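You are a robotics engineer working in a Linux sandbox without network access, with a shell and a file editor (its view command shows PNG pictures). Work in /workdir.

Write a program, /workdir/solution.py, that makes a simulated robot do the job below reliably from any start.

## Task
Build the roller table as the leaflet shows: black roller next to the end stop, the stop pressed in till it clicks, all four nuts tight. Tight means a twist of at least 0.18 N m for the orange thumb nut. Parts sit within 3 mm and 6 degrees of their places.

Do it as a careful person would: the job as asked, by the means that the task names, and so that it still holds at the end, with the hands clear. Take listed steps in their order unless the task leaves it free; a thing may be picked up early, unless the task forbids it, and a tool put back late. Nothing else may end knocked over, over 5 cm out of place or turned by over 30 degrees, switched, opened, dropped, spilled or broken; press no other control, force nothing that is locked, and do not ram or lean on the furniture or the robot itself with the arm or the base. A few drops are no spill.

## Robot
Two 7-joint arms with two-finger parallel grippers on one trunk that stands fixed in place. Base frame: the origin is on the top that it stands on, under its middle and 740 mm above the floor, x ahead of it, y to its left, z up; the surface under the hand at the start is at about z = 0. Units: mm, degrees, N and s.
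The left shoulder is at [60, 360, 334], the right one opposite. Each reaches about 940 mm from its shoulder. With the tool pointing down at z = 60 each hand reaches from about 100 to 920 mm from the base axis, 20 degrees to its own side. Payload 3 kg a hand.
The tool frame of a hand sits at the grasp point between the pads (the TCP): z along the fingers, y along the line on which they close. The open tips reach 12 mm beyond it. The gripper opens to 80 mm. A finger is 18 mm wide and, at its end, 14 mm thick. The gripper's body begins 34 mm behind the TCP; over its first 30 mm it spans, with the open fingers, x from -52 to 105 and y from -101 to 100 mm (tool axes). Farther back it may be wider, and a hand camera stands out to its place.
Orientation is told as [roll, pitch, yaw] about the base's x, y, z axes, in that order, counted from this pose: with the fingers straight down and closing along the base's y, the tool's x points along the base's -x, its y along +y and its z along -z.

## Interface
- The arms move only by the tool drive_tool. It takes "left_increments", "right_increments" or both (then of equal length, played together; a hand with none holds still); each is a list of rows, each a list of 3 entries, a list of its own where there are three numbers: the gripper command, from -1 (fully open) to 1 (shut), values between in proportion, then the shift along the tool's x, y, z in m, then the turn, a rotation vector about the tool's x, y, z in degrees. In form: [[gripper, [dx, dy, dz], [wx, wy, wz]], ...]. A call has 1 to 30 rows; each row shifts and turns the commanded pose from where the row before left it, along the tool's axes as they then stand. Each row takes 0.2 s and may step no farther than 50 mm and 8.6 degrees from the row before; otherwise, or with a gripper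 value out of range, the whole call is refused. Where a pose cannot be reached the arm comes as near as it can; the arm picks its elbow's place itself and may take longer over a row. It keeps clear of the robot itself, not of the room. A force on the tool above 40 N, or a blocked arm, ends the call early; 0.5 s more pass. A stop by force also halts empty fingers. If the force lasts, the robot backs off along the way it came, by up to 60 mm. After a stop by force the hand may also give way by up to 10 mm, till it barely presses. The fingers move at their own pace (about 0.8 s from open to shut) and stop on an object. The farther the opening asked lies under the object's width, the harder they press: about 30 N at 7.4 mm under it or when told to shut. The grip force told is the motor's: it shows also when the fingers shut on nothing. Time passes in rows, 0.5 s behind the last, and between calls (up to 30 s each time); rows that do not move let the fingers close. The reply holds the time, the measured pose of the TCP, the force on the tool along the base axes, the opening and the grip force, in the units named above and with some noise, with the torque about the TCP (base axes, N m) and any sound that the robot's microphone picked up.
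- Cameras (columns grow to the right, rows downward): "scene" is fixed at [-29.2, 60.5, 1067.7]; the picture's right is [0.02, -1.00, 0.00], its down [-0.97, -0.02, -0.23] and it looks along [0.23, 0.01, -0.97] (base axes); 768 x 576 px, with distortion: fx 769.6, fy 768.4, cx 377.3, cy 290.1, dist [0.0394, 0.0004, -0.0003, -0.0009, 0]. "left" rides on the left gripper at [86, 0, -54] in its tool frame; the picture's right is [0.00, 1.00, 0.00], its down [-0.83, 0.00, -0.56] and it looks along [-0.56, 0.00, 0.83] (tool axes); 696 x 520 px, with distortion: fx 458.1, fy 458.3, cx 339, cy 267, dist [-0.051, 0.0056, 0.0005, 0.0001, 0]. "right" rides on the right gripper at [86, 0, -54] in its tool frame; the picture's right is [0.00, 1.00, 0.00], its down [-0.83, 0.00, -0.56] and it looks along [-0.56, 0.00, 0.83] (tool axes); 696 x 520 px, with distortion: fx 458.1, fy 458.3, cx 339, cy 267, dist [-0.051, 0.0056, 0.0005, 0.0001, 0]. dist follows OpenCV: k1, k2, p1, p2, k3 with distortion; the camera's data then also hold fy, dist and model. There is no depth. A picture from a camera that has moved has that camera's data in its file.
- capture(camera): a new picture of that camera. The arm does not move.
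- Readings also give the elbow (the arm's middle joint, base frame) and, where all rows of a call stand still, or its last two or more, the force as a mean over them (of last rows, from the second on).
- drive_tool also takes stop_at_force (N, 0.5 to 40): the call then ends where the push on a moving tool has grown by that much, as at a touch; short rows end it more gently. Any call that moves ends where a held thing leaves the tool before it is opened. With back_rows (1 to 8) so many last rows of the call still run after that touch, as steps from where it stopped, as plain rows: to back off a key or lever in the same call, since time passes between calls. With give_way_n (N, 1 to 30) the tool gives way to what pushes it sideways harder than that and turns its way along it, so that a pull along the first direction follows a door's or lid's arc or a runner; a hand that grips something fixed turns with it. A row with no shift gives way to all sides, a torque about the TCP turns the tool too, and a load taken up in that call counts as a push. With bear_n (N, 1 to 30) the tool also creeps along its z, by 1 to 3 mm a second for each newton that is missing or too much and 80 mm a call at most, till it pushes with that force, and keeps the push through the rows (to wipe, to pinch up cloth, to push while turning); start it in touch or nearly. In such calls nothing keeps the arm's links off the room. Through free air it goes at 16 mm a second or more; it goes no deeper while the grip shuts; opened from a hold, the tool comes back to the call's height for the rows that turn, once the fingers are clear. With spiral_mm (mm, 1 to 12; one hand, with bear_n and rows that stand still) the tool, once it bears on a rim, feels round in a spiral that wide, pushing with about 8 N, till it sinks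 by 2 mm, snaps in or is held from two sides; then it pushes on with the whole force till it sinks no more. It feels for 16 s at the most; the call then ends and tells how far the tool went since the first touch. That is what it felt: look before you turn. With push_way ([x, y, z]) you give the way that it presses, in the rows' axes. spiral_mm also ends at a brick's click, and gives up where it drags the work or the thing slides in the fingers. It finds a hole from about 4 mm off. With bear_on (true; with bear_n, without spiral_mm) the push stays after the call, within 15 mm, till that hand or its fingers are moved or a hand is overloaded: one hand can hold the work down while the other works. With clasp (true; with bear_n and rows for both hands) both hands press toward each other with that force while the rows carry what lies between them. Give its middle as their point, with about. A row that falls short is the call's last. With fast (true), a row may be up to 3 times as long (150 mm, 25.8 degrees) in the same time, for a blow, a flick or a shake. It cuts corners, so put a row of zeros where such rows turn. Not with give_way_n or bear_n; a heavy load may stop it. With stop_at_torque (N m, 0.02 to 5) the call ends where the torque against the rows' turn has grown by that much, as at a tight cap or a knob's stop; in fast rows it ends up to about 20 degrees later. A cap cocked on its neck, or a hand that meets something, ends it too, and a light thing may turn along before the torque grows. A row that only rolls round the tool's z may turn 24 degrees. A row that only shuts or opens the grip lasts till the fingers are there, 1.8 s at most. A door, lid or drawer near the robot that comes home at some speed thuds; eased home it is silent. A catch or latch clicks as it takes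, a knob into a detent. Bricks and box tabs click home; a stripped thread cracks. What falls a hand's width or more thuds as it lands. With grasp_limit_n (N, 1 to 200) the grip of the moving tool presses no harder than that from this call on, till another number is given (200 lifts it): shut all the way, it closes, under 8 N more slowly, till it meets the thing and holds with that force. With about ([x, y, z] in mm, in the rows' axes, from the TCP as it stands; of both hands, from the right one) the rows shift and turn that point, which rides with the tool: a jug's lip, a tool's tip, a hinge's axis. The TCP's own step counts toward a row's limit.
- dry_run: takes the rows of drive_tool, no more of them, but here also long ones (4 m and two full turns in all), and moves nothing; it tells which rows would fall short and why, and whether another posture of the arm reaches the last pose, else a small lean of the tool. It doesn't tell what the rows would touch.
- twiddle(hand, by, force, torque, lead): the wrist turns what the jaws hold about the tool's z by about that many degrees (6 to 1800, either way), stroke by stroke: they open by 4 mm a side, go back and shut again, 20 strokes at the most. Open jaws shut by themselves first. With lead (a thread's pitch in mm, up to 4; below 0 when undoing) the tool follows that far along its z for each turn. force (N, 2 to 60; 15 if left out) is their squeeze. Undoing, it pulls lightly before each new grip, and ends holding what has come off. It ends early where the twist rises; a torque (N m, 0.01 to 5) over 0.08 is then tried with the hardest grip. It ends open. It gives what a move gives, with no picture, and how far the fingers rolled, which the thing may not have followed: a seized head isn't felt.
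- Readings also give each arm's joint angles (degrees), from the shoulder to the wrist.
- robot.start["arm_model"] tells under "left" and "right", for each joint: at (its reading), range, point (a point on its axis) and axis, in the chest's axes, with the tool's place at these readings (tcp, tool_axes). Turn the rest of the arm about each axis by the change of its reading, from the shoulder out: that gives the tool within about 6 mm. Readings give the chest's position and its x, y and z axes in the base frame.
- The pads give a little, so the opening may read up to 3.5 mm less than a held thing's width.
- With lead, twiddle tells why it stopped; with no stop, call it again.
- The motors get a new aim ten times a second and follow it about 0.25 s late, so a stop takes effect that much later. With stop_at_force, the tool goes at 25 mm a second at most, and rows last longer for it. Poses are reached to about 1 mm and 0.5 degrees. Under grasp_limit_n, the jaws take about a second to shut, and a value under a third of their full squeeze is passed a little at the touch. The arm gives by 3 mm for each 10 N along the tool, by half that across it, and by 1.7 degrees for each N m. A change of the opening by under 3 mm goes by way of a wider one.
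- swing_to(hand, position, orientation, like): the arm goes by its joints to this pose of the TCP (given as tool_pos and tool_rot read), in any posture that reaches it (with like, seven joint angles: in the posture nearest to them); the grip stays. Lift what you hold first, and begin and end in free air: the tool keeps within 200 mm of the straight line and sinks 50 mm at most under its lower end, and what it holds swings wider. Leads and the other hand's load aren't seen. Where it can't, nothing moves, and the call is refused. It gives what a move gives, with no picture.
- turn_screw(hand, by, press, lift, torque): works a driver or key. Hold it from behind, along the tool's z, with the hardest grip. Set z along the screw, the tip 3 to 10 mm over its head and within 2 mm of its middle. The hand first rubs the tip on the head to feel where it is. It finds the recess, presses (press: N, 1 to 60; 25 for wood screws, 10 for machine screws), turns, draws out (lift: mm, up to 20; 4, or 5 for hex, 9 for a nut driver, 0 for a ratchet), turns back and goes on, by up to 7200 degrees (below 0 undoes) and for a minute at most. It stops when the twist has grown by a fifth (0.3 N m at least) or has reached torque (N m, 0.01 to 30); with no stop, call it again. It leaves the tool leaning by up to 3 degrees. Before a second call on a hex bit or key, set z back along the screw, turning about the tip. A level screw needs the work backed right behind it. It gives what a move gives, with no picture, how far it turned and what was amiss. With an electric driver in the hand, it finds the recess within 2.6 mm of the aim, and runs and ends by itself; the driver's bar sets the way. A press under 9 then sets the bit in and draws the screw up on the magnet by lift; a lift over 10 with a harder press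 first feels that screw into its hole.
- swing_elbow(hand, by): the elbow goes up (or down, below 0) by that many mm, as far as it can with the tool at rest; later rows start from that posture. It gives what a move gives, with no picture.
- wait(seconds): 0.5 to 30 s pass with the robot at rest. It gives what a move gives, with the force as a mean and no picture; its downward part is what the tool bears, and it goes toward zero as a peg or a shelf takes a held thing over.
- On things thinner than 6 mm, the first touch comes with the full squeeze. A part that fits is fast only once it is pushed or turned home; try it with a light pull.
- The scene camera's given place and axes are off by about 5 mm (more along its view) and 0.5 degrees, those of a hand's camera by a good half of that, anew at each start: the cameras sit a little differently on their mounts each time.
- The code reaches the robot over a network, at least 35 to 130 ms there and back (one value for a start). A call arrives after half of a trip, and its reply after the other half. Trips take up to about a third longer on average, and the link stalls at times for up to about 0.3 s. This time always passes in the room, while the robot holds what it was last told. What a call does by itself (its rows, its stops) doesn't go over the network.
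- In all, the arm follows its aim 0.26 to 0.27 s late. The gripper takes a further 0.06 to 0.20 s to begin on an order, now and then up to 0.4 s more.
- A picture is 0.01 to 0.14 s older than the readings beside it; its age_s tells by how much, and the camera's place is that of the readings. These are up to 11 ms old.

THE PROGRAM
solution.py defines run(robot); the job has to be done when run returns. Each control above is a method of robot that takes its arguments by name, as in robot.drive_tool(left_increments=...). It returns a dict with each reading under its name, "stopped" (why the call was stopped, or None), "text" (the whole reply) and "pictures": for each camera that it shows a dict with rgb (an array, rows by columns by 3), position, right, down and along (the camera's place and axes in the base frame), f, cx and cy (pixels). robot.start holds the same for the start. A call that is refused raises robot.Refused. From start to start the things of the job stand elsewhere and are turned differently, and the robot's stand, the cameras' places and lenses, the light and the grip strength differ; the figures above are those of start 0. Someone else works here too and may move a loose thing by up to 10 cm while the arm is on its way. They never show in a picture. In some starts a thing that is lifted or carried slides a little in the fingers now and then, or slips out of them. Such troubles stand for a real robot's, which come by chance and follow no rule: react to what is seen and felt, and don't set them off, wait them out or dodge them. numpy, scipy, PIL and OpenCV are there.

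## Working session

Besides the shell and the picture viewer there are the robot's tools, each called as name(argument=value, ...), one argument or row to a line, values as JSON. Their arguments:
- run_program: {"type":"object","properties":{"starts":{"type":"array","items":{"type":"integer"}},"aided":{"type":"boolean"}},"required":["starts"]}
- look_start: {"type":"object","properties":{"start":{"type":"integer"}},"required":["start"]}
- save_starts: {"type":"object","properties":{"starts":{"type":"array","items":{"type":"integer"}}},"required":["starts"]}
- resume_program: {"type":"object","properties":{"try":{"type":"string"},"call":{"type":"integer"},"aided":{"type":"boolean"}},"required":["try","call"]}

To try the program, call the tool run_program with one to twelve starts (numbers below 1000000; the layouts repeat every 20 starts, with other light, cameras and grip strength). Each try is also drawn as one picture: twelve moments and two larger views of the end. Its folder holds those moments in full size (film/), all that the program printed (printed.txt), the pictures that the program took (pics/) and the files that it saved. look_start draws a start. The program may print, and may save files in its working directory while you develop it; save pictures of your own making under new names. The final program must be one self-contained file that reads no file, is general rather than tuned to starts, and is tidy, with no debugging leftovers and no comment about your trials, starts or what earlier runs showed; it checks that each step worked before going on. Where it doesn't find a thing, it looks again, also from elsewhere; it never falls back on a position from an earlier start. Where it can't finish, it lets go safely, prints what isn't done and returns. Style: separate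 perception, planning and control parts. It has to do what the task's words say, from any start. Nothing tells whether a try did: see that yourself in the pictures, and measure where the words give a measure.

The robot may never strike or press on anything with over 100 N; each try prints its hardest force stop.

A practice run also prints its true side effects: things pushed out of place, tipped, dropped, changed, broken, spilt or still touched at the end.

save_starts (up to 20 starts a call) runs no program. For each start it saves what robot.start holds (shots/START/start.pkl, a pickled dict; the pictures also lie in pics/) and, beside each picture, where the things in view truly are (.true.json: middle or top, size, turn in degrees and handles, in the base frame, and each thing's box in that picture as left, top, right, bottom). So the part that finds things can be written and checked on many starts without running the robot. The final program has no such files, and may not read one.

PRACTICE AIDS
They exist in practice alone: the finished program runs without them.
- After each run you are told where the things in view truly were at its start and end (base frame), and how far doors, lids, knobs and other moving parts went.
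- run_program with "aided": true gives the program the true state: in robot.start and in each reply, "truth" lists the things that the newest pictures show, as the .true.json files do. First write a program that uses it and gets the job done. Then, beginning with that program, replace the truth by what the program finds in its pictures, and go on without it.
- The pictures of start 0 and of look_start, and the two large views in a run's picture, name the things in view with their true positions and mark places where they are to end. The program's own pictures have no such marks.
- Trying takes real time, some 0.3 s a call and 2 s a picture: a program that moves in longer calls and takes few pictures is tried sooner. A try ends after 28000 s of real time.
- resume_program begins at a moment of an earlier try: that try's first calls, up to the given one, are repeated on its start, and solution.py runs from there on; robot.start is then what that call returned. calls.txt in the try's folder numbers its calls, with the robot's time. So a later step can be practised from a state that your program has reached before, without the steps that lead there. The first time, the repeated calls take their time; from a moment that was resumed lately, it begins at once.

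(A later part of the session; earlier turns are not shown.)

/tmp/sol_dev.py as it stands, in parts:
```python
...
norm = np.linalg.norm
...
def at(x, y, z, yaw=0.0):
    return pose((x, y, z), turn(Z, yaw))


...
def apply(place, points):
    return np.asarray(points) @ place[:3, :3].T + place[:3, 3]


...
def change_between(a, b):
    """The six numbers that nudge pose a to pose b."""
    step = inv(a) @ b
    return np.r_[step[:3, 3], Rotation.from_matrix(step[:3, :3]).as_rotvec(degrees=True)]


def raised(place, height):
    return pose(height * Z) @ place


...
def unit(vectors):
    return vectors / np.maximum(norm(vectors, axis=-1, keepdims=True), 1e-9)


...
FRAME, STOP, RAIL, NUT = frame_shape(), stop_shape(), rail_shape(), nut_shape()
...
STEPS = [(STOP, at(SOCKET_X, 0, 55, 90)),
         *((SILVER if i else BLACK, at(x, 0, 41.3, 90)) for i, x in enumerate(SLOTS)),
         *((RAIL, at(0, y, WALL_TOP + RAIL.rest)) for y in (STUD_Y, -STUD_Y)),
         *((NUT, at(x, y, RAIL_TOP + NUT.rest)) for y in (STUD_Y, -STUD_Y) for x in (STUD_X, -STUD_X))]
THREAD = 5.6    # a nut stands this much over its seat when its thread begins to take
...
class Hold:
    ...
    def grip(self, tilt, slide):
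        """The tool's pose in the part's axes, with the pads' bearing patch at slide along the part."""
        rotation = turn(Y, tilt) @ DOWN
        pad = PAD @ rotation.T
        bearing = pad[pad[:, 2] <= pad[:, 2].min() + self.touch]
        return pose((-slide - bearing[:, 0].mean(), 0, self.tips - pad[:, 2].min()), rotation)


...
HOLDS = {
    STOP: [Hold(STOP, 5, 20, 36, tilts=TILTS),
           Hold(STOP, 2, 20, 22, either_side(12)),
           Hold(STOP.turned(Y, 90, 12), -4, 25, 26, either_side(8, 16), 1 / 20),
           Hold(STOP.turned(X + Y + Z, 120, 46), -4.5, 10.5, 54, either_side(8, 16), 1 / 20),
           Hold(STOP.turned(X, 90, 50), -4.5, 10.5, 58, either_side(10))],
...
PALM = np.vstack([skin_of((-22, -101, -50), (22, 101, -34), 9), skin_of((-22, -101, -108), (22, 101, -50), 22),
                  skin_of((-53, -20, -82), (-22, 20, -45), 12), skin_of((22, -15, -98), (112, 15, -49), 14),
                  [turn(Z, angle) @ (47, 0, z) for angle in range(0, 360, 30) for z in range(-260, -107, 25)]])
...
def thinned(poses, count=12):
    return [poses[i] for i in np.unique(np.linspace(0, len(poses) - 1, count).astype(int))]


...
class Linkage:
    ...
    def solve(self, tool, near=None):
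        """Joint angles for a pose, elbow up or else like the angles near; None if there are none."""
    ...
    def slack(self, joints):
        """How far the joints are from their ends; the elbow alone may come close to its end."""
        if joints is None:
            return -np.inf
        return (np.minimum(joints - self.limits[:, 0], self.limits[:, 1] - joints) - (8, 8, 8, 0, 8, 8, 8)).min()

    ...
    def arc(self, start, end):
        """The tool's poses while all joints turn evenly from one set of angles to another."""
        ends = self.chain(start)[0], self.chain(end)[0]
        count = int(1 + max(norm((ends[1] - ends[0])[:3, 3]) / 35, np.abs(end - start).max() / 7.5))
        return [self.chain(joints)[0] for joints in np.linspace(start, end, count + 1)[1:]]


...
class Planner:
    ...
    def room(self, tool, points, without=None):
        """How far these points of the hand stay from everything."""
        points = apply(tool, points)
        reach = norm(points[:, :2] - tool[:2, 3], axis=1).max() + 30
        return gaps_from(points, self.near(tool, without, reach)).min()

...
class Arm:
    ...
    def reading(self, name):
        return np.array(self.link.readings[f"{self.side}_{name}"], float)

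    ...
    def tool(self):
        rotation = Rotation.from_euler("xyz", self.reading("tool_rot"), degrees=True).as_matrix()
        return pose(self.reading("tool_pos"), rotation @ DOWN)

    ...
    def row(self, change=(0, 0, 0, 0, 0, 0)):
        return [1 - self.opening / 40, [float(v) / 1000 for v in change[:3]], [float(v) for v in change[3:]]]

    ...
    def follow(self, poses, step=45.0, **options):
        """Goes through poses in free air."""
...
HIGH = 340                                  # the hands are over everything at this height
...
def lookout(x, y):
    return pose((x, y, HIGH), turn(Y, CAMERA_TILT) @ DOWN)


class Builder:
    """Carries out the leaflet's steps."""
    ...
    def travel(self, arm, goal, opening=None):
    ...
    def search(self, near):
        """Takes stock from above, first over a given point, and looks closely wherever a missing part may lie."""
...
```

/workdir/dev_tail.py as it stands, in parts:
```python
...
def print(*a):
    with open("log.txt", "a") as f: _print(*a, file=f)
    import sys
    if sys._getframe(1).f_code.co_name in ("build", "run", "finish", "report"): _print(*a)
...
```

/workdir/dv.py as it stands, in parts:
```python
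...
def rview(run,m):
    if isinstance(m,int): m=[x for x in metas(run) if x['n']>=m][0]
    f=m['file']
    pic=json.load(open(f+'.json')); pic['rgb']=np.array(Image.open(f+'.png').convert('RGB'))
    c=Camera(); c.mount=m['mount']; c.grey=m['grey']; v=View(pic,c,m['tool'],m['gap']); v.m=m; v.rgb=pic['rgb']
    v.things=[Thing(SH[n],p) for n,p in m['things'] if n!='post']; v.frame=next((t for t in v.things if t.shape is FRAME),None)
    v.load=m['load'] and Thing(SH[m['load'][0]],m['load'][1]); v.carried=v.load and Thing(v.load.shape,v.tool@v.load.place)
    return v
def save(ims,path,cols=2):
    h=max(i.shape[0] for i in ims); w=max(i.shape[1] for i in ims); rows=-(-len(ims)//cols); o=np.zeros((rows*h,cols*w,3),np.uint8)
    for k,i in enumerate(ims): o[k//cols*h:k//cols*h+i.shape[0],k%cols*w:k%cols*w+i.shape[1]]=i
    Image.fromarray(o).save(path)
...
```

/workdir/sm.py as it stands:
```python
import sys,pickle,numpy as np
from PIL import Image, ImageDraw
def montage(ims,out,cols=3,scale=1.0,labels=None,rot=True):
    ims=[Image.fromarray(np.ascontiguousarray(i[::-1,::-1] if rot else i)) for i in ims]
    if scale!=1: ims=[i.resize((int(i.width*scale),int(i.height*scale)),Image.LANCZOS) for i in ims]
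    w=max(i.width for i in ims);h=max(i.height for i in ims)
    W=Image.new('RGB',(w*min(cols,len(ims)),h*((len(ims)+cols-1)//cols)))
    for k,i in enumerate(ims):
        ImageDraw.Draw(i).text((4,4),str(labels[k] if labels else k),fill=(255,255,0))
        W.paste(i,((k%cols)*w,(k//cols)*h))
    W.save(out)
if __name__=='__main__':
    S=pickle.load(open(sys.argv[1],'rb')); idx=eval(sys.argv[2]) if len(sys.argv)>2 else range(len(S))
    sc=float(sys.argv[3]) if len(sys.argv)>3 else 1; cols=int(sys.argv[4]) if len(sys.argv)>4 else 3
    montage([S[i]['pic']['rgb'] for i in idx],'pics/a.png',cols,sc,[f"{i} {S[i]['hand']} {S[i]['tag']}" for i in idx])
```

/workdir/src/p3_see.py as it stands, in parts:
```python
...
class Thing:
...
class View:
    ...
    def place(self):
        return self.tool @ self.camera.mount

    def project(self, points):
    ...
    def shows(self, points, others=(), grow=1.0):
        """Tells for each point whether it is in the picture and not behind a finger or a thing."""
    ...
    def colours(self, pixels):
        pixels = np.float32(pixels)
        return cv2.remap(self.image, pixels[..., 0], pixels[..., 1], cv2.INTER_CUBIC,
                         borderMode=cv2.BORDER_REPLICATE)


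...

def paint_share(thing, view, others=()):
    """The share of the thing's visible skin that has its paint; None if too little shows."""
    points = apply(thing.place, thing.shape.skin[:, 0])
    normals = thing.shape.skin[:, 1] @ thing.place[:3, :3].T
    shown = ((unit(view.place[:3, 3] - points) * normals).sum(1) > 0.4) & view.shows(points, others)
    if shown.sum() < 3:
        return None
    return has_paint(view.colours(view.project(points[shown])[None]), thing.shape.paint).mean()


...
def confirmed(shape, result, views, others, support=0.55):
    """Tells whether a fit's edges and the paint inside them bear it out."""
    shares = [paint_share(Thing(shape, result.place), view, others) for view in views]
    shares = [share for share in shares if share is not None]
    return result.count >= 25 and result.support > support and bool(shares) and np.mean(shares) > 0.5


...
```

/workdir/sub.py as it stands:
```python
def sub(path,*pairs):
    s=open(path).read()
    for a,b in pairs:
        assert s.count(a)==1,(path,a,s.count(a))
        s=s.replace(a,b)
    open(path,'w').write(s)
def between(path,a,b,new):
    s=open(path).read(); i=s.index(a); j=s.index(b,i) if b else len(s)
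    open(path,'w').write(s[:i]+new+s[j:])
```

run_program(
  starts=[19,20,21,22,23,24],
)

```text
start 19: the program ran to its end; ended at 1019 s after 498 calls; force stops 0; side effects: none; picture: runs/024_start19/film.png
truly, at the start (base frame, mm): roller table frame middle [291.0, 139.0, 36.0], turned -81.0 degrees; silver roller middle [281.0, 485.0, 21.0], turned -91.0 degrees; silver roller middle [280.0, 421.0, 21.0], turned -91.0 degrees; silver roller middle [278.0, 357.0, 21.0], turned -91.0 degrees; silver roller middle [230.0, -76.0, 21.0], turned -90.0 degrees; black brake roller middle [230.0, -136.0, 21.0], turned -90.0 degrees; purple guide rail middle [346.0, 452.0, 14.0], turned -91.0 degrees; purple guide rail middle [329.0, -176.0, 14.0], turned -90.0 degrees; orange thumb nut middle [205.0, -231.0, 16.0], turned -90.0 degrees; orange thumb nut middle [205.0, -286.0, 16.0], turned -90.0 degrees; orange thumb nut middle [261.0, -231.0, 16.0], turned -90.0 degrees; orange thumb nut middle [261.0, -286.0, 16.0], turned -90.0 degrees; pink end stop middle [233.0, -182.0, 33.0], turned -90.0 degrees; leaflet middle [515.0, 36.0, 133.0], turned -85.0 degrees; right parts board of the roller table middle [263.0, -176.0, 8.0], turned -90.0 degrees
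truly, at the end (base frame, mm): roller table frame middle [290.0, 137.0, 36.0], turned -81.0 degrees; silver roller middle [271.0, 249.0, 41.0], turned -81.0 degrees; silver roller middle [279.0, 210.0, 41.0], turned -81.0 degrees; silver roller middle [285.0, 170.0, 41.0], turned -81.0 degrees; silver roller middle [291.0, 131.0, 41.0], turned -81.0 degrees; silver roller middle [298.0, 92.0, 41.0], turned -81.0 degrees; black brake roller middle [304.0, 52.0, 41.0], turned -81.0 degrees; purple guide rail middle [331.0, 158.0, 56.0], turned -81.0 degrees; purple guide rail middle [245.0, 144.0, 56.0], turned -81.0 degrees; orange thumb nut middle [318.0, 237.0, 69.0], turned -131.0 degrees; orange thumb nut middle [232.0, 223.0, 69.0], turned -123.0 degrees; orange thumb nut middle [344.0, 79.0, 69.0], turned -129.0 degrees; orange thumb nut middle [257.0, 65.0, 69.0], turned -124.0 degrees; pink end stop middle [310.0, 11.0, 55.0], turned -80.0 degrees; left parts board of the roller table middle [280.0, 452.0, 8.0], turned -91.0 degrees; green cloth middle [458.0, -706.0, 15.0]
nut: the nut is no longer where it was
The roller table is built.

start 20: the program ran to its end; ended at 1014 s after 504 calls; force stops 0; side effects: none; picture: runs/024_start20/film.png
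truly, at the start (base frame, mm): roller table frame middle [297.0, 126.0, 36.0], turned -90.0 degrees; silver roller middle [270.0, 537.0, 21.0], turned -90.0 degrees; silver roller middle [270.0, 473.0, 21.0], turned -90.0 degrees; silver roller middle [270.0, 409.0, 21.0], turned -90.0 degrees; silver roller middle [270.0, 345.0, 21.0], turned -90.0 degrees; silver roller middle [232.0, -79.0, 21.0], turned -90.0 degrees; black brake roller middle [232.0, -139.0, 21.0], turned -90.0 degrees; purple guide rail middle [336.0, 441.0, 14.0], turned -90.0 degrees; purple guide rail middle [330.0, -180.0, 14.0], turned -90.0 degrees; orange thumb nut middle [206.0, -234.0, 16.0], turned -90.0 degrees; orange thumb nut middle [206.0, -289.0, 16.0], turned -90.0 degrees; orange thumb nut middle [262.0, -234.0, 16.0], turned -90.0 degrees; orange thumb nut middle [262.0, -289.0, 16.0], turned -90.0 degrees; pink end stop middle [234.0, -185.0, 33.0], turned -90.0 degrees; leaflet middle [513.0, 253.0, 133.0], turned -93.0 degrees; second window handle middle [779.0, -393.0, 607.0], turned to 0.0 degrees (shut 0.0, open 90.0)
truly, at the end (base frame, mm): roller table frame middle [295.0, 120.0, 36.0], turned -91.0 degrees; silver roller middle [296.0, 235.0, 41.0], turned -91.0 degrees; silver roller middle [295.0, 194.0, 41.0], turned -91.0 degrees; silver roller middle [295.0, 155.0, 41.0], turned -91.0 degrees; silver roller middle [296.0, 115.0, 41.0], turned -91.0 degrees; silver roller middle [295.0, 75.0, 41.0], turned -91.0 degrees; black brake roller middle [294.0, 35.0, 41.0], turned -91.0 degrees; purple guide rail middle [339.0, 135.0, 56.0], turned -90.0 degrees; purple guide rail middle [252.0, 135.0, 56.0], turned -91.0 degrees; orange thumb nut middle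 [340.0, 214.0, 69.0], turned -146.0 degrees; orange thumb nut middle [252.0, 215.0, 69.0], turned -112.0 degrees; orange thumb nut middle [339.0, 54.0, 69.0], turned -114.0 degrees; orange thumb nut middle [251.0, 55.0, 69.0], turned -125.0 degrees; pink end stop middle [294.0, -8.0, 55.0], turned -91.0 degrees; left parts board of the roller table middle [270.0, 438.0, 8.0], turned -90.0 degrees; green cloth middle [458.0, -706.0, 15.0]
truly, parts that move: second window handle turns from 0 (shut) to 90 (open) degrees: 0 at the start, 0 to 0 on the way, 0 at the end
rail: the rail slipped out of the fingers
nut: the nut does not show in its place
nut: the nut does not show in its place
The roller table is built.

start 21: the program ran to its end; ended at 1070 s after 517 calls; force stops 0; side effects: none; picture: runs/024_start21/film.png
truly, at the start (base frame, mm): roller table frame middle [283.0, 136.0, 36.0], turned -91.0 degrees; silver roller middle [289.0, 537.0, 21.0], turned -89.0 degrees; silver roller middle [290.0, 473.0, 21.0], turned -89.0 degrees; silver roller middle [292.0, 409.0, 21.0], turned -89.0 degrees; silver roller middle [293.0, 345.0, 21.0], turned -89.0 degrees; silver roller middle [230.0, -76.0, 21.0], turned -90.0 degrees; black brake roller middle [230.0, -136.0, 21.0], turned -90.0 degrees; purple guide rail middle [357.0, 442.0, 14.0], turned -89.0 degrees; purple guide rail middle [329.0, -176.0, 14.0], turned -90.0 degrees; orange thumb nut middle [205.0, -231.0, 16.0], turned -90.0 degrees; orange thumb nut middle [205.0, -286.0, 16.0], turned -90.0 degrees; orange thumb nut middle [261.0, -231.0, 16.0], turned -90.0 degrees; orange thumb nut middle [261.0, -286.0, 16.0], turned -90.0 degrees; pink end stop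 middle [233.0, -182.0, 33.0], turned -90.0 degrees; leaflet middle [544.0, 137.0, 133.0], turned -90.0 degrees; left parts board of the roller table middle [291.0, 441.0, 8.0], turned -89.0 degrees
truly, at the end (base frame, mm): roller table frame middle [282.0, 134.0, 36.0], turned -92.0 degrees; silver roller middle [285.0, 248.0, 41.0], turned -92.0 degrees; silver roller middle [284.0, 207.0, 41.0], turned -92.0 degrees; silver roller middle [282.0, 168.0, 41.0], turned -92.0 degrees; silver roller middle [281.0, 127.0, 41.0], turned -92.0 degrees; silver roller middle [280.0, 87.0, 41.0], turned -92.0 degrees; black brake roller middle [279.0, 48.0, 41.0], turned 88.0 degrees; purple guide rail middle [326.0, 145.0, 56.0], turned -92.0 degrees; purple guide rail middle [239.0, 148.0, 56.0], turned -92.0 degrees; orange thumb nut middle [329.0, 226.0, 69.0], turned -123.0 degrees; orange thumb nut middle [241.0, 229.0, 69.0], turned -115.0 degrees; orange thumb nut middle [324.0, 66.0, 69.0], turned -131.0 degrees; orange thumb nut middle [236.0, 69.0, 69.0], turned -119.0 degrees; pink end stop middle [278.0, 6.0, 55.0], turned -92.0 degrees; left parts board of the roller table middle [291.0, 439.0, 8.0], turned -89.0 degrees; green cloth middle [458.0, -706.0, 15.0]
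nut: the nut does not show in its place
nut: the nut does not show in its place
nut: the nut does not show in its place
nut: the nut does not show in its place
The roller table is built.

start 22: the program ran to its end; ended at 976 s after 599 calls; force stops 0; side effects: none; picture: runs/024_start22/film.png
truly, at the start (base frame, mm): roller table frame middle [251.0, 135.0, 36.0], turned -83.0 degrees; silver roller middle [256.0, 548.0, 21.0], turned -90.0 degrees; silver roller middle [256.0, 484.0, 21.0], turned -90.0 degrees; silver roller middle [256.0, 420.0, 21.0], turned -90.0 degrees; silver roller middle [256.0, 356.0, 21.0], turned -90.0 degrees; silver roller middle [230.0, -76.0, 21.0], turned -90.0 degrees; black brake roller middle [230.0, -136.0, 21.0], turned -90.0 degrees; purple guide rail middle [322.0, 451.0, 14.0], turned -90.0 degrees; purple guide rail middle [329.0, -176.0, 14.0], turned -90.0 degrees; orange thumb nut middle [205.0, -231.0, 16.0], turned -90.0 degrees; orange thumb nut middle [205.0, -286.0, 16.0], turned -90.0 degrees; orange thumb nut middle [261.0, -231.0, 16.0], turned -90.0 degrees; orange thumb nut middle [261.0, -286.0, 16.0], turned -90.0 degrees; pink end stop middle [233.0, -182.0, 33.0], turned -90.0 degrees; leaflet middle [535.0, 199.0, 133.0], turned -79.0 degrees; right parts board of the roller table middle [263.0, -176.0, 8.0], turned -90.0 degrees
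truly, at the end (base frame, mm): roller table frame middle [251.0, 131.0, 36.0], turned -83.0 degrees; silver roller middle [239.0, 244.0, 41.0], turned -84.0 degrees; silver roller middle [242.0, 204.0, 41.0], turned -83.0 degrees; silver roller middle [247.0, 164.0, 41.0], turned -83.0 degrees; silver roller middle [251.0, 125.0, 41.0], turned -83.0 degrees; silver roller middle [257.0, 85.0, 41.0], turned -83.0 degrees; black brake roller middle [261.0, 45.0, 41.0], turned -83.0 degrees; purple guide rail middle [294.0, 150.0, 56.0], turned -83.0 degrees; purple guide rail middle [205.0, 140.0, 56.0], turned -84.0 degrees; orange thumb nut middle [284.0, 229.0, 69.0], turned -107.0 degrees; orange thumb nut middle [215.0, 60.0, 69.0], turned -113.0 degrees; orange thumb nut middle [302.0, 70.0, 69.0], turned -114.0 degrees; orange thumb nut middle [197.0, 219.0, 75.0], turned 165.0 degrees; pink end stop middle [266.0, 3.0, 55.0], turned -83.0 degrees; left parts board of the roller table middle [256.0, 452.0, 8.0], turned -90.0 degrees; green cloth middle [458.0, -706.0, 15.0]
truly, parts that move: second window handle turns from 0 (shut) to 90 (open) degrees: 0 at the start, 0 to 0 on the way, 0 at the end
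silver roller: the silver roller is no longer where it was
nut: no hand has room to turn the nut
nut: no hand has room to turn the nut
nut: no hand has room to turn the nut
nut: no hand has room to turn the nut
nut: no hand has room to turn the nut
nut: no hand has room to turn the nut
Giving up: no hand has room to turn the nut
Not done: nut

start 23: the program ran to its end; ended at 900 s after 556 calls; force stops 0; side effects: none; picture: runs/024_start23/film.png
truly, at the start (base frame, mm): roller table frame middle [256.0, 143.0, 36.0], turned -85.0 degrees; silver roller middle [254.0, 488.0, 21.0], turned -88.0 degrees; silver roller middle [257.0, 424.0, 21.0], turned -88.0 degrees; silver roller middle [260.0, 360.0, 21.0], turned -88.0 degrees; silver roller middle [230.0, -76.0, 21.0], turned -90.0 degrees; black brake roller middle [230.0, -136.0, 21.0], turned -90.0 degrees; purple guide rail middle [321.0, 459.0, 14.0], turned -88.0 degrees; purple guide rail middle [329.0, -176.0, 14.0], turned -90.0 degrees; orange thumb nut middle [205.0, -231.0, 16.0], turned -90.0 degrees; orange thumb nut middle [205.0, -286.0, 16.0], turned -90.0 degrees; orange thumb nut middle [261.0, -231.0, 16.0], turned -90.0 degrees; orange thumb nut middle [261.0, -286.0, 16.0], turned -90.0 degrees; pink end stop middle [233.0, -182.0, 33.0], turned -90.0 degrees; leaflet middle [497.0, 226.0, 133.0], turned -96.0 degrees; right parts board of the roller table middle [263.0, -176.0, 8.0], turned -90.0 degrees
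truly, at the end (base frame, mm): roller table frame middle [255.0, 141.0, 36.0], turned -85.0 degrees; silver roller middle [245.0, 255.0, 41.0], turned -85.0 degrees; silver roller middle [250.0, 215.0, 41.0], turned -85.0 degrees; silver roller middle [253.0, 175.0, 41.0], turned -85.0 degrees; silver roller middle [256.0, 135.0, 41.0], turned -85.0 degrees; silver roller middle [259.0, 96.0, 41.0], turned -85.0 degrees; black brake roller middle [263.0, 56.0, 41.0], turned -85.0 degrees; purple guide rail middle [298.0, 159.0, 56.0], turned -85.0 degrees; purple guide rail middle [211.0, 151.0, 56.0], turned -85.0 degrees; orange thumb nut middle [291.0, 239.0, 69.0], turned -119.0 degrees; orange thumb nut middle [217.0, 72.0, 69.0], turned -113.0 degrees; orange thumb nut middle [305.0, 79.0, 69.0], turned -118.0 degrees; orange thumb nut middle [203.0, 231.0, 75.0], turned 168.0 degrees; pink end stop middle [266.0, 14.0, 55.0], turned -85.0 degrees; left parts board of the roller table middle [255.0, 454.0, 8.0], turned -88.0 degrees; green cloth middle [458.0, -706.0, 15.0]
nut: no hand has room to turn the nut
nut: no hand has room to turn the nut
nut: no hand has room to turn the nut
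nut: no hand has room to turn the nut
nut: no hand has room to turn the nut
nut: no hand has room to turn the nut
Giving up: no hand has room to turn the nut
Not done: nut

start 24: the program ran to its end; ended at 1127 s after 558 calls; force stops 0; side effects: none; picture: runs/024_start24/film.png
truly, at the start (base frame, mm): roller table frame middle [265.0, 123.0, 36.0], turned -93.0 degrees; silver roller middle [288.0, 544.0, 21.0], turned -100.0 degrees; silver roller middle [278.0, 481.0, 21.0], turned -100.0 degrees; silver roller middle [267.0, 418.0, 21.0], turned -100.0 degrees; silver roller middle [256.0, 355.0, 21.0], turned -100.0 degrees; silver roller middle [246.0, -76.0, 21.0], turned -92.0 degrees; black brake roller middle [244.0, -136.0, 21.0], turned -92.0 degrees; purple guide rail middle [337.0, 438.0, 14.0], turned -100.0 degrees; purple guide rail middle [341.0, -180.0, 14.0], turned -92.0 degrees; orange thumb nut middle [216.0, -230.0, 16.0], turned -92.0 degrees; orange thumb nut middle [214.0, -285.0, 16.0], turned -92.0 degrees; orange thumb nut middle [272.0, -232.0, 16.0], turned -92.0 degrees; orange thumb nut middle [270.0, -287.0, 16.0], turned -92.0 degrees; pink end stop middle [245.0, -182.0, 33.0], turned -92.0 degrees; leaflet middle [505.0, 78.0, 133.0], turned -92.0 degrees; right parts board of the roller table middle [276.0, -178.0, 8.0], turned -92.0 degrees
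truly, at the end (base frame, mm): roller table frame middle [264.0, 119.0, 36.0], turned -93.0 degrees; silver roller middle [271.0, 233.0, 41.0], turned -93.0 degrees; silver roller middle [268.0, 193.0, 41.0], turned -93.0 degrees; silver roller middle [265.0, 153.0, 41.0], turned -93.0 degrees; silver roller middle [263.0, 114.0, 41.0], turned -93.0 degrees; silver roller middle [261.0, 74.0, 41.0], turned -93.0 degrees; black brake roller middle [260.0, 34.0, 41.0], turned -93.0 degrees; purple guide rail middle [309.0, 130.0, 56.0], turned -93.0 degrees; purple guide rail middle [221.0, 135.0, 56.0], turned -93.0 degrees; orange thumb nut middle [313.0, 211.0, 69.0], turned -130.0 degrees; orange thumb nut middle [216.0, 56.0, 69.0], turned -98.0 degrees; orange thumb nut middle [304.0, 51.0, 69.0], turned -120.0 degrees; orange thumb nut middle [225.0, 216.0, 69.0], turned -131.0 degrees; pink end stop middle [257.0, -8.0, 55.0], turned -93.0 degrees; left parts board of the roller table middle [272.0, 449.0, 8.0], turned -100.0 degrees; green cloth middle [458.0, -706.0, 15.0]
The roller table is built.
```

```bash
cd /workdir && grep -n "no hand has room" runs/024_start22/log.txt | head -2; awk '/== tighten/{c++} c==4' runs/024_start22/log.txt | head -32 | sed -e "s/, /,/g; s/ drive / /" | cut -c1-230; echo; grep -B6 "does not show" runs/024_start2[01]/log.txt | grep "check_seat\|track_frame" | cut -d: -f2- | cut -c1-140
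```

```text
664:nut: no hand has room to turn the nut
693:nut: no hand has room to turn the nut
== tighten nut
#463 dry right hand would fall short: row 14,15,16,17,18,19,20,21,22,23,24 (row 14: the arm would meet the robot's body; short by 0.0 mm and 9.0 degrees; no clear posture reaches the last pose from h
#464 dry right hand would fall short: row 14,15,16,17,18,19,20,21,22,23,24 (row 14: the arm would meet the robot's body; short by 0.0 mm and 9.0 degrees; no clear posture reaches the last pose from h
#465 dry right hand would fall short: row 14,15,16,17,18,19,20,21,22,23,24 (row 14: the arm would meet the robot's body; short by 0.0 mm and 9.0 degrees; no clear posture reaches the last pose from h
#466 dry right hand would fall short: row 14,15,16,17,18,19,20,21,22,23,24 (row 14: the arm would meet the robot's body; short by 0.0 mm and 9.0 degrees; no clear posture reaches the last pose from h
#467 dry right hand would fall short: row 14,15,16,17,18,19,20,21,22,23,24 (row 14: the arm would meet the robot's body; short by 0.0 mm and 9.0 degrees; no clear posture reaches the last pose from h
#468 dry right hand would fall short: row 15,16,17,18,19,20,21,22,23,24 (row 15: the arm would meet the robot's body; short by 0.0 mm and 9.0 degrees; another posture of the arm reaches the last pose)
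#469 dry right hand would fall short: row 23,24 (row 23: the arm would meet the robot's body; short by 0.0 mm and 12.0 degrees; no clear posture reaches the last pose from here; it does with the tool turned b
#470 dry right hand would fall short: row 12,13,14,15,16,17,18,19 (row 12: the arm would meet the robot's body; short by 0.0 mm and 5.0 degrees; no clear posture reaches the last pose from here; it does
#471 dry right hand would fall short: row 15,16,17,18,19,20,21,22,23,24 (row 15: the arm would meet the robot's body; short by 0.0 mm and 9.0 degrees; another posture of the arm reaches the last pose)
#472 dry right hand would fall short: row 23,24 (row 23: the arm would meet the robot's body; short by 0.0 mm and 12.0 degrees; no clear posture reaches the last pose from here; it does with the tool turned b
#473 dry right hand would fall short: row 12,13,14,15,16,17,18,19 (row 12: the arm would meet the robot's body; short by 0.0 mm and 5.0 degrees; no clear posture reaches the last pose from here; it does
#474 dry right hand would fall short: row 15,16,17,18,19,20,21,22,23,24 (row 15: the arm would meet the robot's body; short by 0.0 mm and 9.0 degrees; another posture of the arm reaches the last pose)
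#475 dry right hand would fall short: row 23,24 (row 23: the arm would meet the robot's body; short by 0.0 mm and 12.0 degrees; no clear posture reaches the last pose from here; it does with the tool turned b
#476 dry right hand would fall short: row 12,13,14,15,16,17,18,19 (row 12: the arm would meet the robot's body; short by 0.0 mm and 5.0 degrees; no clear posture reaches the last pose from here; it does
#477 dry right hand would fall short: row 15,16,17,18,19,20,21,22,23,24 (row 15: the arm would meet the robot's body; short by 0.0 mm and 9.0 degrees; another posture of the arm reaches the last pose)
#478 dry right hand would fall short: row 23,24 (row 23: the arm would meet the robot's body; short by 0.0 mm and 12.0 degrees; no clear posture reaches the last pose from here; it does with the tool turned b
#479 dry right hand would fall short: row 12,13,14,15,16,17,18,19 (row 12: the arm would meet the robot's body; short by 0.0 mm and 5.0 degrees; no clear posture reaches the last pose from here; it does
#480 dry right hand would fall short: row 15,16,17,18,19,20,21,22,23,24 (row 15: the arm would meet the robot's body; short by 0.0 mm and 9.0 degrees; another posture of the arm reaches the last pose)
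#481 dry right hand would fall short: row 23,24 (row 23: the arm would meet the robot's body; short by 0.0 mm and 12.0 degrees; no clear posture reaches the last pose from here; it does with the tool turned b
#482 dry right hand would fall short: row 12,13,14,15,16,17,18,19 (row 12: the arm would meet the robot's body; short by 0.0 mm and 5.0 degrees; no clear posture reaches the last pose from here; it does
nut: no hand has room to turn the nut
== recover
#483 932.2 r21  [350.4,131.0,340.4] [-0.4,34.2,-0.2] F [0.5,-0.3,1.1] T -0.01 gap 79.9 q [-4.0,95.0,45.0]  
#484 look
   fit track_frame frame [0.83,0.47,-0.0,-0.0,-0.0,-0.06] 0.85 151
   fit check_seat nut [-0.21,-0.59,-0.0,0.0,-0.0,0.0] 0.97 94
   fit check_seat nut [-1.71,-2.17,0.0,0.0,0.0,-0.0] 0.97 94
   scene fra:250,144,0/-84 lea:458,83,0/-80 [[-0.72,3.52,2.5,-0.24,-0.05,0.09],[1.98,0.3,-5.35,-0.23,0.11,0.05]]

runs/024_start20/log.txt-   fit track_frame frame [0.46, -0.07, 0.0, 0.0, -0.0, -0.15] 0.86 29
runs/024_start20/log.txt-   fit check_seat nut [0.1, 0.21, -0.0, -0.0, 0.0, 0.0] 0.86 95
runs/024_start20/log.txt-   fit check_seat nut [0.88, -1.78, -0.0, 0.0, 0.0, -0.0] 0.22 95
runs/024_start20/log.txt-   fit track_frame frame [0.98, 0.18, -0.0, -0.0, 0.0, -0.39] 0.89 140
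runs/024_start20/log.txt-   fit check_seat nut [0.17, 0.03, -0.0, -0.0, -0.0, 0.0] 0.93 95
runs/024_start20/log.txt-   fit check_seat nut [0.57, -1.53, -0.0, 0.0, 0.0, 0.0] 0.19 95
runs/024_start21/log.txt-   fit track_frame frame [0.54, 0.07, 0.0, 0.0, -0.0, -0.3] 0.97 62
runs/024_start21/log.txt-   fit check_seat nut [0.48, 0.64, -0.0, -0.0, 0.0, 0.0] 0.87 95
runs/024_start21/log.txt-   fit check_seat nut [-1.4, -2.77, -0.0, -0.0, 0.0, -0.0] 0.21 95
runs/024_start21/log.txt-   fit track_frame frame [-0.02, -0.48, -0.0, 0.0, 0.0, -0.49] 0.47 36
runs/024_start21/log.txt-   fit track_frame frame [1.3, 0.58, -0.0, 0.0, -0.0, 1.24] 0.51 37
runs/024_start21/log.txt-   fit check_seat nut [0.72, 0.9, -0.0, -0.0, 0.0, 0.0] 0.77 95
runs/024_start21/log.txt-   fit check_seat nut [-0.31, -2.51, -0.0, -0.0, 0.0, 0.0] 0.24 95
runs/024_start21/log.txt-   fit track_frame frame [2.39, -0.66, 0.0, -0.0, -0.0, -0.01] 0.92 141
runs/024_start21/log.txt-   fit check_seat nut [0.2, 0.42, -0.0, -0.0, 0.0, 0.0] 0.8 95
runs/024_start21/log.txt-   fit check_seat nut [-0.49, -0.86, -0.0, 0.0, -0.0, 0.0] 0.23 95
runs/024_start21/log.txt-   fit track_frame frame [1.86, -0.44, -0.0, -0.0, -0.0, 0.0] 0.89 126
runs/024_start21/log.txt-   fit check_seat nut [0.45, 0.24, -0.0, -0.0, 0.0, 0.0] 0.74 95
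runs/024_start21/log.txt-   fit check_seat nut [-0.14, -0.88, -0.0, 0.0, -0.0, 0.0] 0.22 95
```

```bash
cd /workdir && diff <(sed -n '/def straddle/,/def pull_tight/p' src_020/p6_job.py) <(sed -n '/def straddle/,/def pull_tight/p' src/p6_job.py); sed -n '/def check_seat/,$p' src_020/p3_see.py; grep -h "straddle" runs/020_start*/log.txt | tr '\n' ' ' | tr -s ' '; echo; grep -h "straddle" runs/024_start*/log.txt | tr '\n' ' '| tr -s ' '
```

```text
4c4,5
<         grips = self.planner.turning_grips(apply(self.scene.frame.place, seat.place[:3, 3]))
---
>         axis = apply(self.scene.frame.place, seat.place[:3, 3])
>         grips = self.planner.turning_grips(axis)
6,8c7,10
<             arm = self.take_turn(side)
<             over = raised(first, 40)
<             if span >= 30 and self.planner.route(side, arm.tool, over, arm.outline(HANDLING[NUT].opening)):
---
>             arm, over = self.take_turn(side), raised(first, 40)
>             self.ease_posture(arm)
>             route = self.planner.route(side, arm.tool, over, arm.outline(HOLDS[NUT][0].opening))
>             if route and arm.can_follow([*thinned(route), *screwed(first, axis, np.linspace(0, span, 12))]):
12c14
<         self.travel(arm, over, HANDLING[NUT].release)
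---
>         self.travel(arm, over, INSERTIONS[NUT].release)
37c39
<             arm.opening = HANDLING[NUT].release
---
>             arm.opening = INSERTIONS[NUT].release
41c43
<         arm.set_fingers(HANDLING[NUT].release)
---
>         arm.set_fingers(INSERTIONS[NUT].release)
    def check_seat(self, seat, view):
        """Notes, and tells, whether the view shows a part in the seat."""
        seat.part = None
        others = [self.frame, *self.built]
        for height in (THREAD, 0) if seat.shape is NUT else (0,):
            place = raised(self.frame.place @ seat.place, height)
            result = fit(seat.shape, place, [view], (2.5, 2.5, 0, 0, 0, 0.6 * (seat.shape is RAIL)), others)
            if confirmed(seat.shape, result, view, others, 0.4) and norm(change_between(place, result.place)) < 3:
                seat.part = Thing(seat.shape, place)
        return seat.part is not None
 straddle right 300 straddle right 300 straddle right 300 straddle right 300 straddle right 300 straddle right 300 straddle right 306 straddle right 300 straddle right 300 straddle right 306 straddle right 306 straddle right 300 straddle right 300 straddle right 90 straddle right 306 straddle right 300 straddle right 306 straddle right 306 straddle right 300 straddle right 300 straddle right 300 straddle right 300 straddle right 306 straddle right 300 
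 straddle right 300 straddle right 306 straddle right 306 straddle right 300 straddle right 300 straddle right 300 straddle right 306 straddle right 306 straddle right 300 straddle right 306 straddle right 300 straddle right 306 straddle right 306 straddle right 300 straddle right 300 straddle right 306 straddle right 300 straddle right 300 straddle right 306 straddle right 306 straddle right 300 straddle right 300 
```

```bash
cd /workdir && cat > v.py <<'E'
from dv import *
import re
ims=[]
for r in ('024_start20','024_start21','024_start19'):
    n=0
    for l in open(f'runs/{r}/log.txt'):
        m=re.match(r'#(\d+) look',l)
        if m: n=int(m.group(1))
        if 'does not show' in l or 'nut is no longer' in l:
            v=rview(r,n); k=v.m['built']; t=Thing(NUT,raised(v.frame.place@STEPS[k][1],THREAD))
            if 'longer' in l: t=min((x for x in v.things if x.shape is NUT),key=lambda x:norm(x.middle-v.tool[:3,3]))
            P=apply(t.place,NUT.skin[:,0]); N=NUT.skin[:,1]@t.place[:3,:3].T; s=((unit(v.place[:3,3]-P)*N).sum(1)>.4)&v.shows(P)
            c=v.colours(v.project(P[s])[None])[0]; L=np.log(c+3); ch=(L[:,0]-L[:,1])+1j*(L[:,2]-L[:,1])
            print(r,n,paint_share(t,v),np.round(np.median(c,0)),np.round(np.percentile(np.angle(ch,deg=True),(10,50,90))),np.round(np.percentile(abs(ch),(10,50,90)),2),np.round(v.camera.grey))
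            ims.append(cv2.resize(v.rgb,None,fx=.6,fy=.6))
save(ims,'/tmp/o.png',4)
E
python v.py
```

```text
024_start20 215 0.4 [197. 130.  86.] [-50. -47. -42.] [0.37 0.57 0.87] [219. 213. 206.]
024_start20 371 0.4 [190. 134.  89.] [-55. -52. -47.] [0.33 0.53 0.88] [219. 213. 206.]
024_start21 213 0.2 [202. 139. 100.] [-51. -43. -40.] [0.36 0.48 0.96] [224. 219. 206.]
024_start21 293 0.2 [213. 156. 123.] [-47. -34. -30.] [0.3  0.38 0.92] [224. 219. 206.]
024_start21 376 0.13333333333333333 [177. 143. 117.] [-60. -51. -44.] [0.16 0.28 0.75] [224. 219. 206.]
024_start21 468 0.13333333333333333 [203. 154. 126.] [-47. -36. -32.] [0.22 0.34 0.81] [224. 219. 206.]
024_start19 170 0.0 [151. 132.  96.] [-67. -66. -65.] [0.32 0.34 0.36] [122. 120. 119.]
```

View /tmp/o.png

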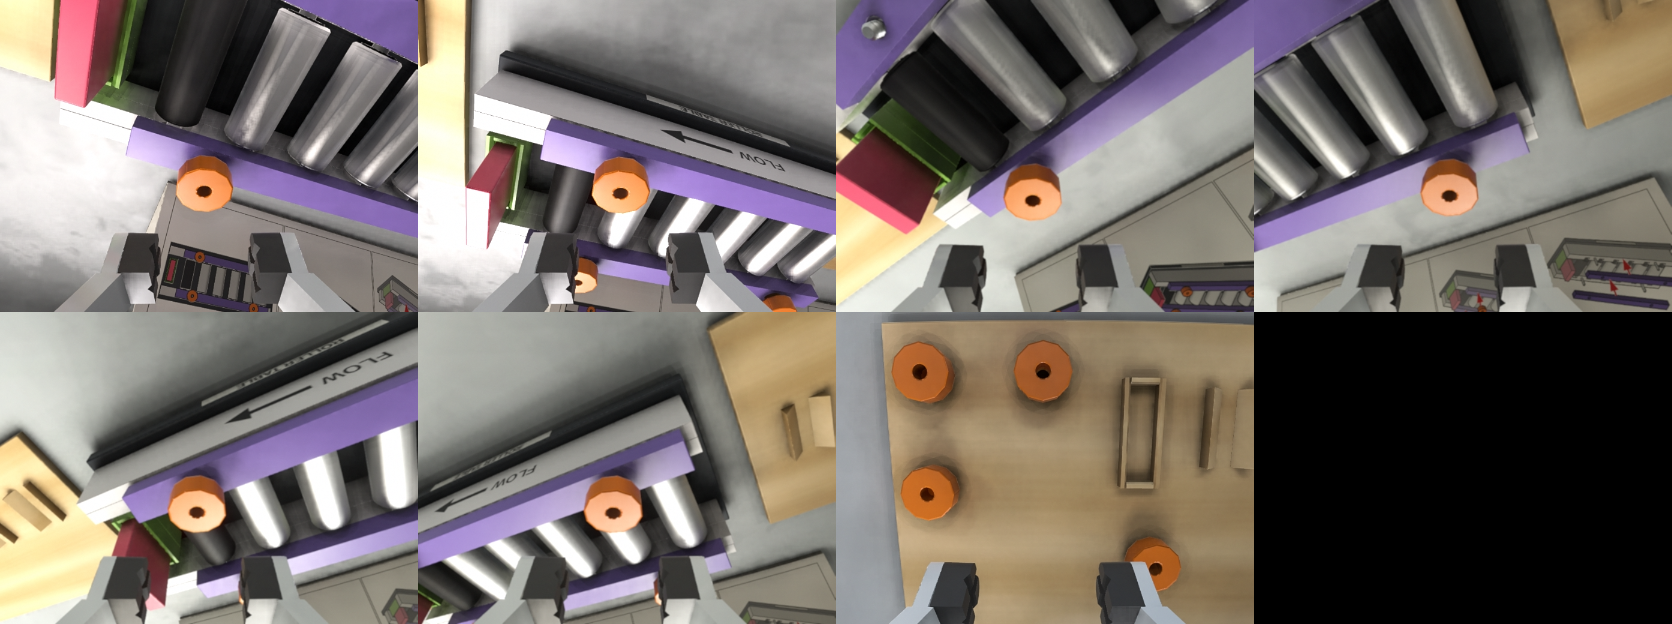

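```bash
cd /workdir && python - <<'E'
from sub import *
sub('src/p3_see.py',
('def paint_share(thing, view, others=()):','def paint_share(thing, view, others=(), vivid=1.0):'),
('thing.shape.paint).mean()','thing.shape.paint, vivid).mean()'),
('''    """Tells whether a fit's edges and the paint inside them bear it out."""
    shares = [paint_share(Thing(shape, result.place), view, others) for view in views]
''','''    """Tells whether a fit's edges and the paint inside them bear it out; within clear edges, glare may pale the paint."""
    vivid = 0.35 if result.support > 0.65 else 1.0
    shares = [paint_share(Thing(shape, result.place), view, others, vivid) for view in views]
'''))
E
cat > x8.py <<'E'

def run(robot):
    b = Builder(robot); b.scene.frame = Thing(FRAME, at(250, 144, 0, -84)); R = b.arms['right']; Lf = b.arms['left']
    for arm in b.arms.values(): arm.follow([raised(arm.tool, HIGH - arm.tool[2, 3])])
    b.travel(R, lookout(350, 60))
    for park in ((380, 540), (480, 420)):
        b.travel(Lf, lookout(*park)); _print('left', park, Lf.reading('joint angles'))
        for xy in ((197, 219), (203, 231), (195, 245), (215, 235)):
            s = m = ''
            for h in range(-180, 180, 10):
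                tool = at(*xy, 72, h) @ HOLDS[NUT][0].grip(0, 0); j = R.linkage.solve(tool)
                if R.linkage.slack(j) < 0: s += '_'; m += '_'; continue
                way = R.linkage.arc(R.reading('joint angles'), R.linkage.solve(raised(tool, 80)))
                stops = [R.aim, *thinned(way), tool]; rows = [R.row(change_between(p, q)) for p, q in zip(stops, stops[1:])]
                t = robot.dry_run(right_increments=rows); t = t if isinstance(t, str) else t['text']
                k = re.search(r'short: row ([\d, ]+)\(', t)
                s += '.' if not k else ('B' if 'body' in t else 'A' if 'other arm' in t else 'X') if int(k.group(1).split(',')[-1]) == len(rows) else ','
                r = b.planner.room(tool, PALM); m += '.' if r > 45 else '#' if r < 0 else str(int(r / 5))
            _print(xy, s); _print('     model', m)
E
./mkdev.sh x8.py
```

```text
(no output)
```

run_program(
  starts=[22],
)

```text
start 22: the program ran to its end; ended at 33 s after 253 calls; force stops 0; side effects: none; picture: runs/025_start22/film.png
truly, at the start (base frame, mm): roller table frame middle [251.0, 135.0, 36.0], turned -83.0 degrees; silver roller middle [256.0, 548.0, 21.0], turned -90.0 degrees; silver roller middle [256.0, 484.0, 21.0], turned -90.0 degrees; silver roller middle [256.0, 420.0, 21.0], turned -90.0 degrees; silver roller middle [256.0, 356.0, 21.0], turned -90.0 degrees; silver roller middle [230.0, -76.0, 21.0], turned -90.0 degrees; black brake roller middle [230.0, -136.0, 21.0], turned -90.0 degrees; purple guide rail middle [322.0, 451.0, 14.0], turned -90.0 degrees; purple guide rail middle [329.0, -176.0, 14.0], turned -90.0 degrees; orange thumb nut middle [205.0, -231.0, 16.0], turned -90.0 degrees; orange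 thumb nut middle [205.0, -286.0, 16.0], turned -90.0 degrees; orange thumb nut middle [261.0, -231.0, 16.0], turned -90.0 degrees; orange thumb nut middle [261.0, -286.0, 16.0], turned -90.0 degrees; pink end stop middle [233.0, -182.0, 33.0], turned -90.0 degrees; leaflet middle [535.0, 199.0, 133.0], turned -79.0 degrees; right parts board of the roller table middle [263.0, -176.0, 8.0], turned -90.0 degrees
truly, at the end (base frame, mm): roller table frame middle [251.0, 135.0, 36.0], turned -83.0 degrees; silver roller middle [256.0, 548.0, 21.0], turned -90.0 degrees; silver roller middle [256.0, 484.0, 21.0], turned -90.0 degrees; silver roller middle [256.0, 420.0, 21.0], turned -90.0 degrees; silver roller middle [256.0, 356.0, 21.0], turned -90.0 degrees; silver roller middle [230.0, -76.0, 21.0], turned -90.0 degrees; black brake roller middle [230.0, -136.0, 21.0], turned -90.0 degrees; purple guide rail middle [322.0, 451.0, 14.0], turned -90.0 degrees; purple guide rail middle [329.0, -176.0, 14.0], turned -90.0 degrees; orange thumb nut middle [205.0, -231.0, 16.0], turned -90.0 degrees; orange thumb nut middle [205.0, -286.0, 16.0], turned -90.0 degrees; orange thumb nut middle [261.0, -231.0, 16.0], turned -90.0 degrees; orange thumb nut middle [261.0, -286.0, 16.0], turned -90.0 degrees; pink end stop middle [233.0, -182.0, 33.0], turned -90.0 degrees; leaflet middle [535.0, 199.0, 133.0], turned -79.0 degrees; left parts board of the roller table middle [256.0, 452.0, 8.0], turned -90.0 degrees
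truly, parts that move: second window handle turns from 0 (shut) to 90 (open) degrees: 0 at the start, 0 to 0 on the way, 0 at the end
left (380, 540) [-16.7 -11.4  -5.3 128.4 -13.   95.3 -18.9]
(197, 219) ..BBBBBB.._____BB...BBBBBB..........
     model 8643433468_____247864343346888888888
(203, 231) ..BBBBBB.._____BB...BBBBBB..........
     model 8643232357_____125864323235788888888
(195, 245) .BBBBBBBBB_____ABB..BBBBBBB.........
     model 7410#0#024_____##25410#0#02488888888
(215, 235) ...BBBBB.._____BB....BBBBB..........
     model 8864444458_____235886444445888888888
left (480, 420) [ -9.    0.4   2.7 114.9  -3.6  98.8  -5.7]
(197, 219) ..BBBBBB.._____BB...BBBBBB..........
     model 8643433468_____247864343346888888888
(203, 231) ..BBBBBB.._____BB...BBBBBB..........
     model 8643232357_____125864323235788888888
(195, 245) .BBBBBBBBB_____ABB..BBBBBBB.........
     model 7410#0#024_____##25410#0#02488888888
(215, 235) ...BBBBB.._____BB....BBBBB..........
     model 8864444458_____235886444445888888888
```

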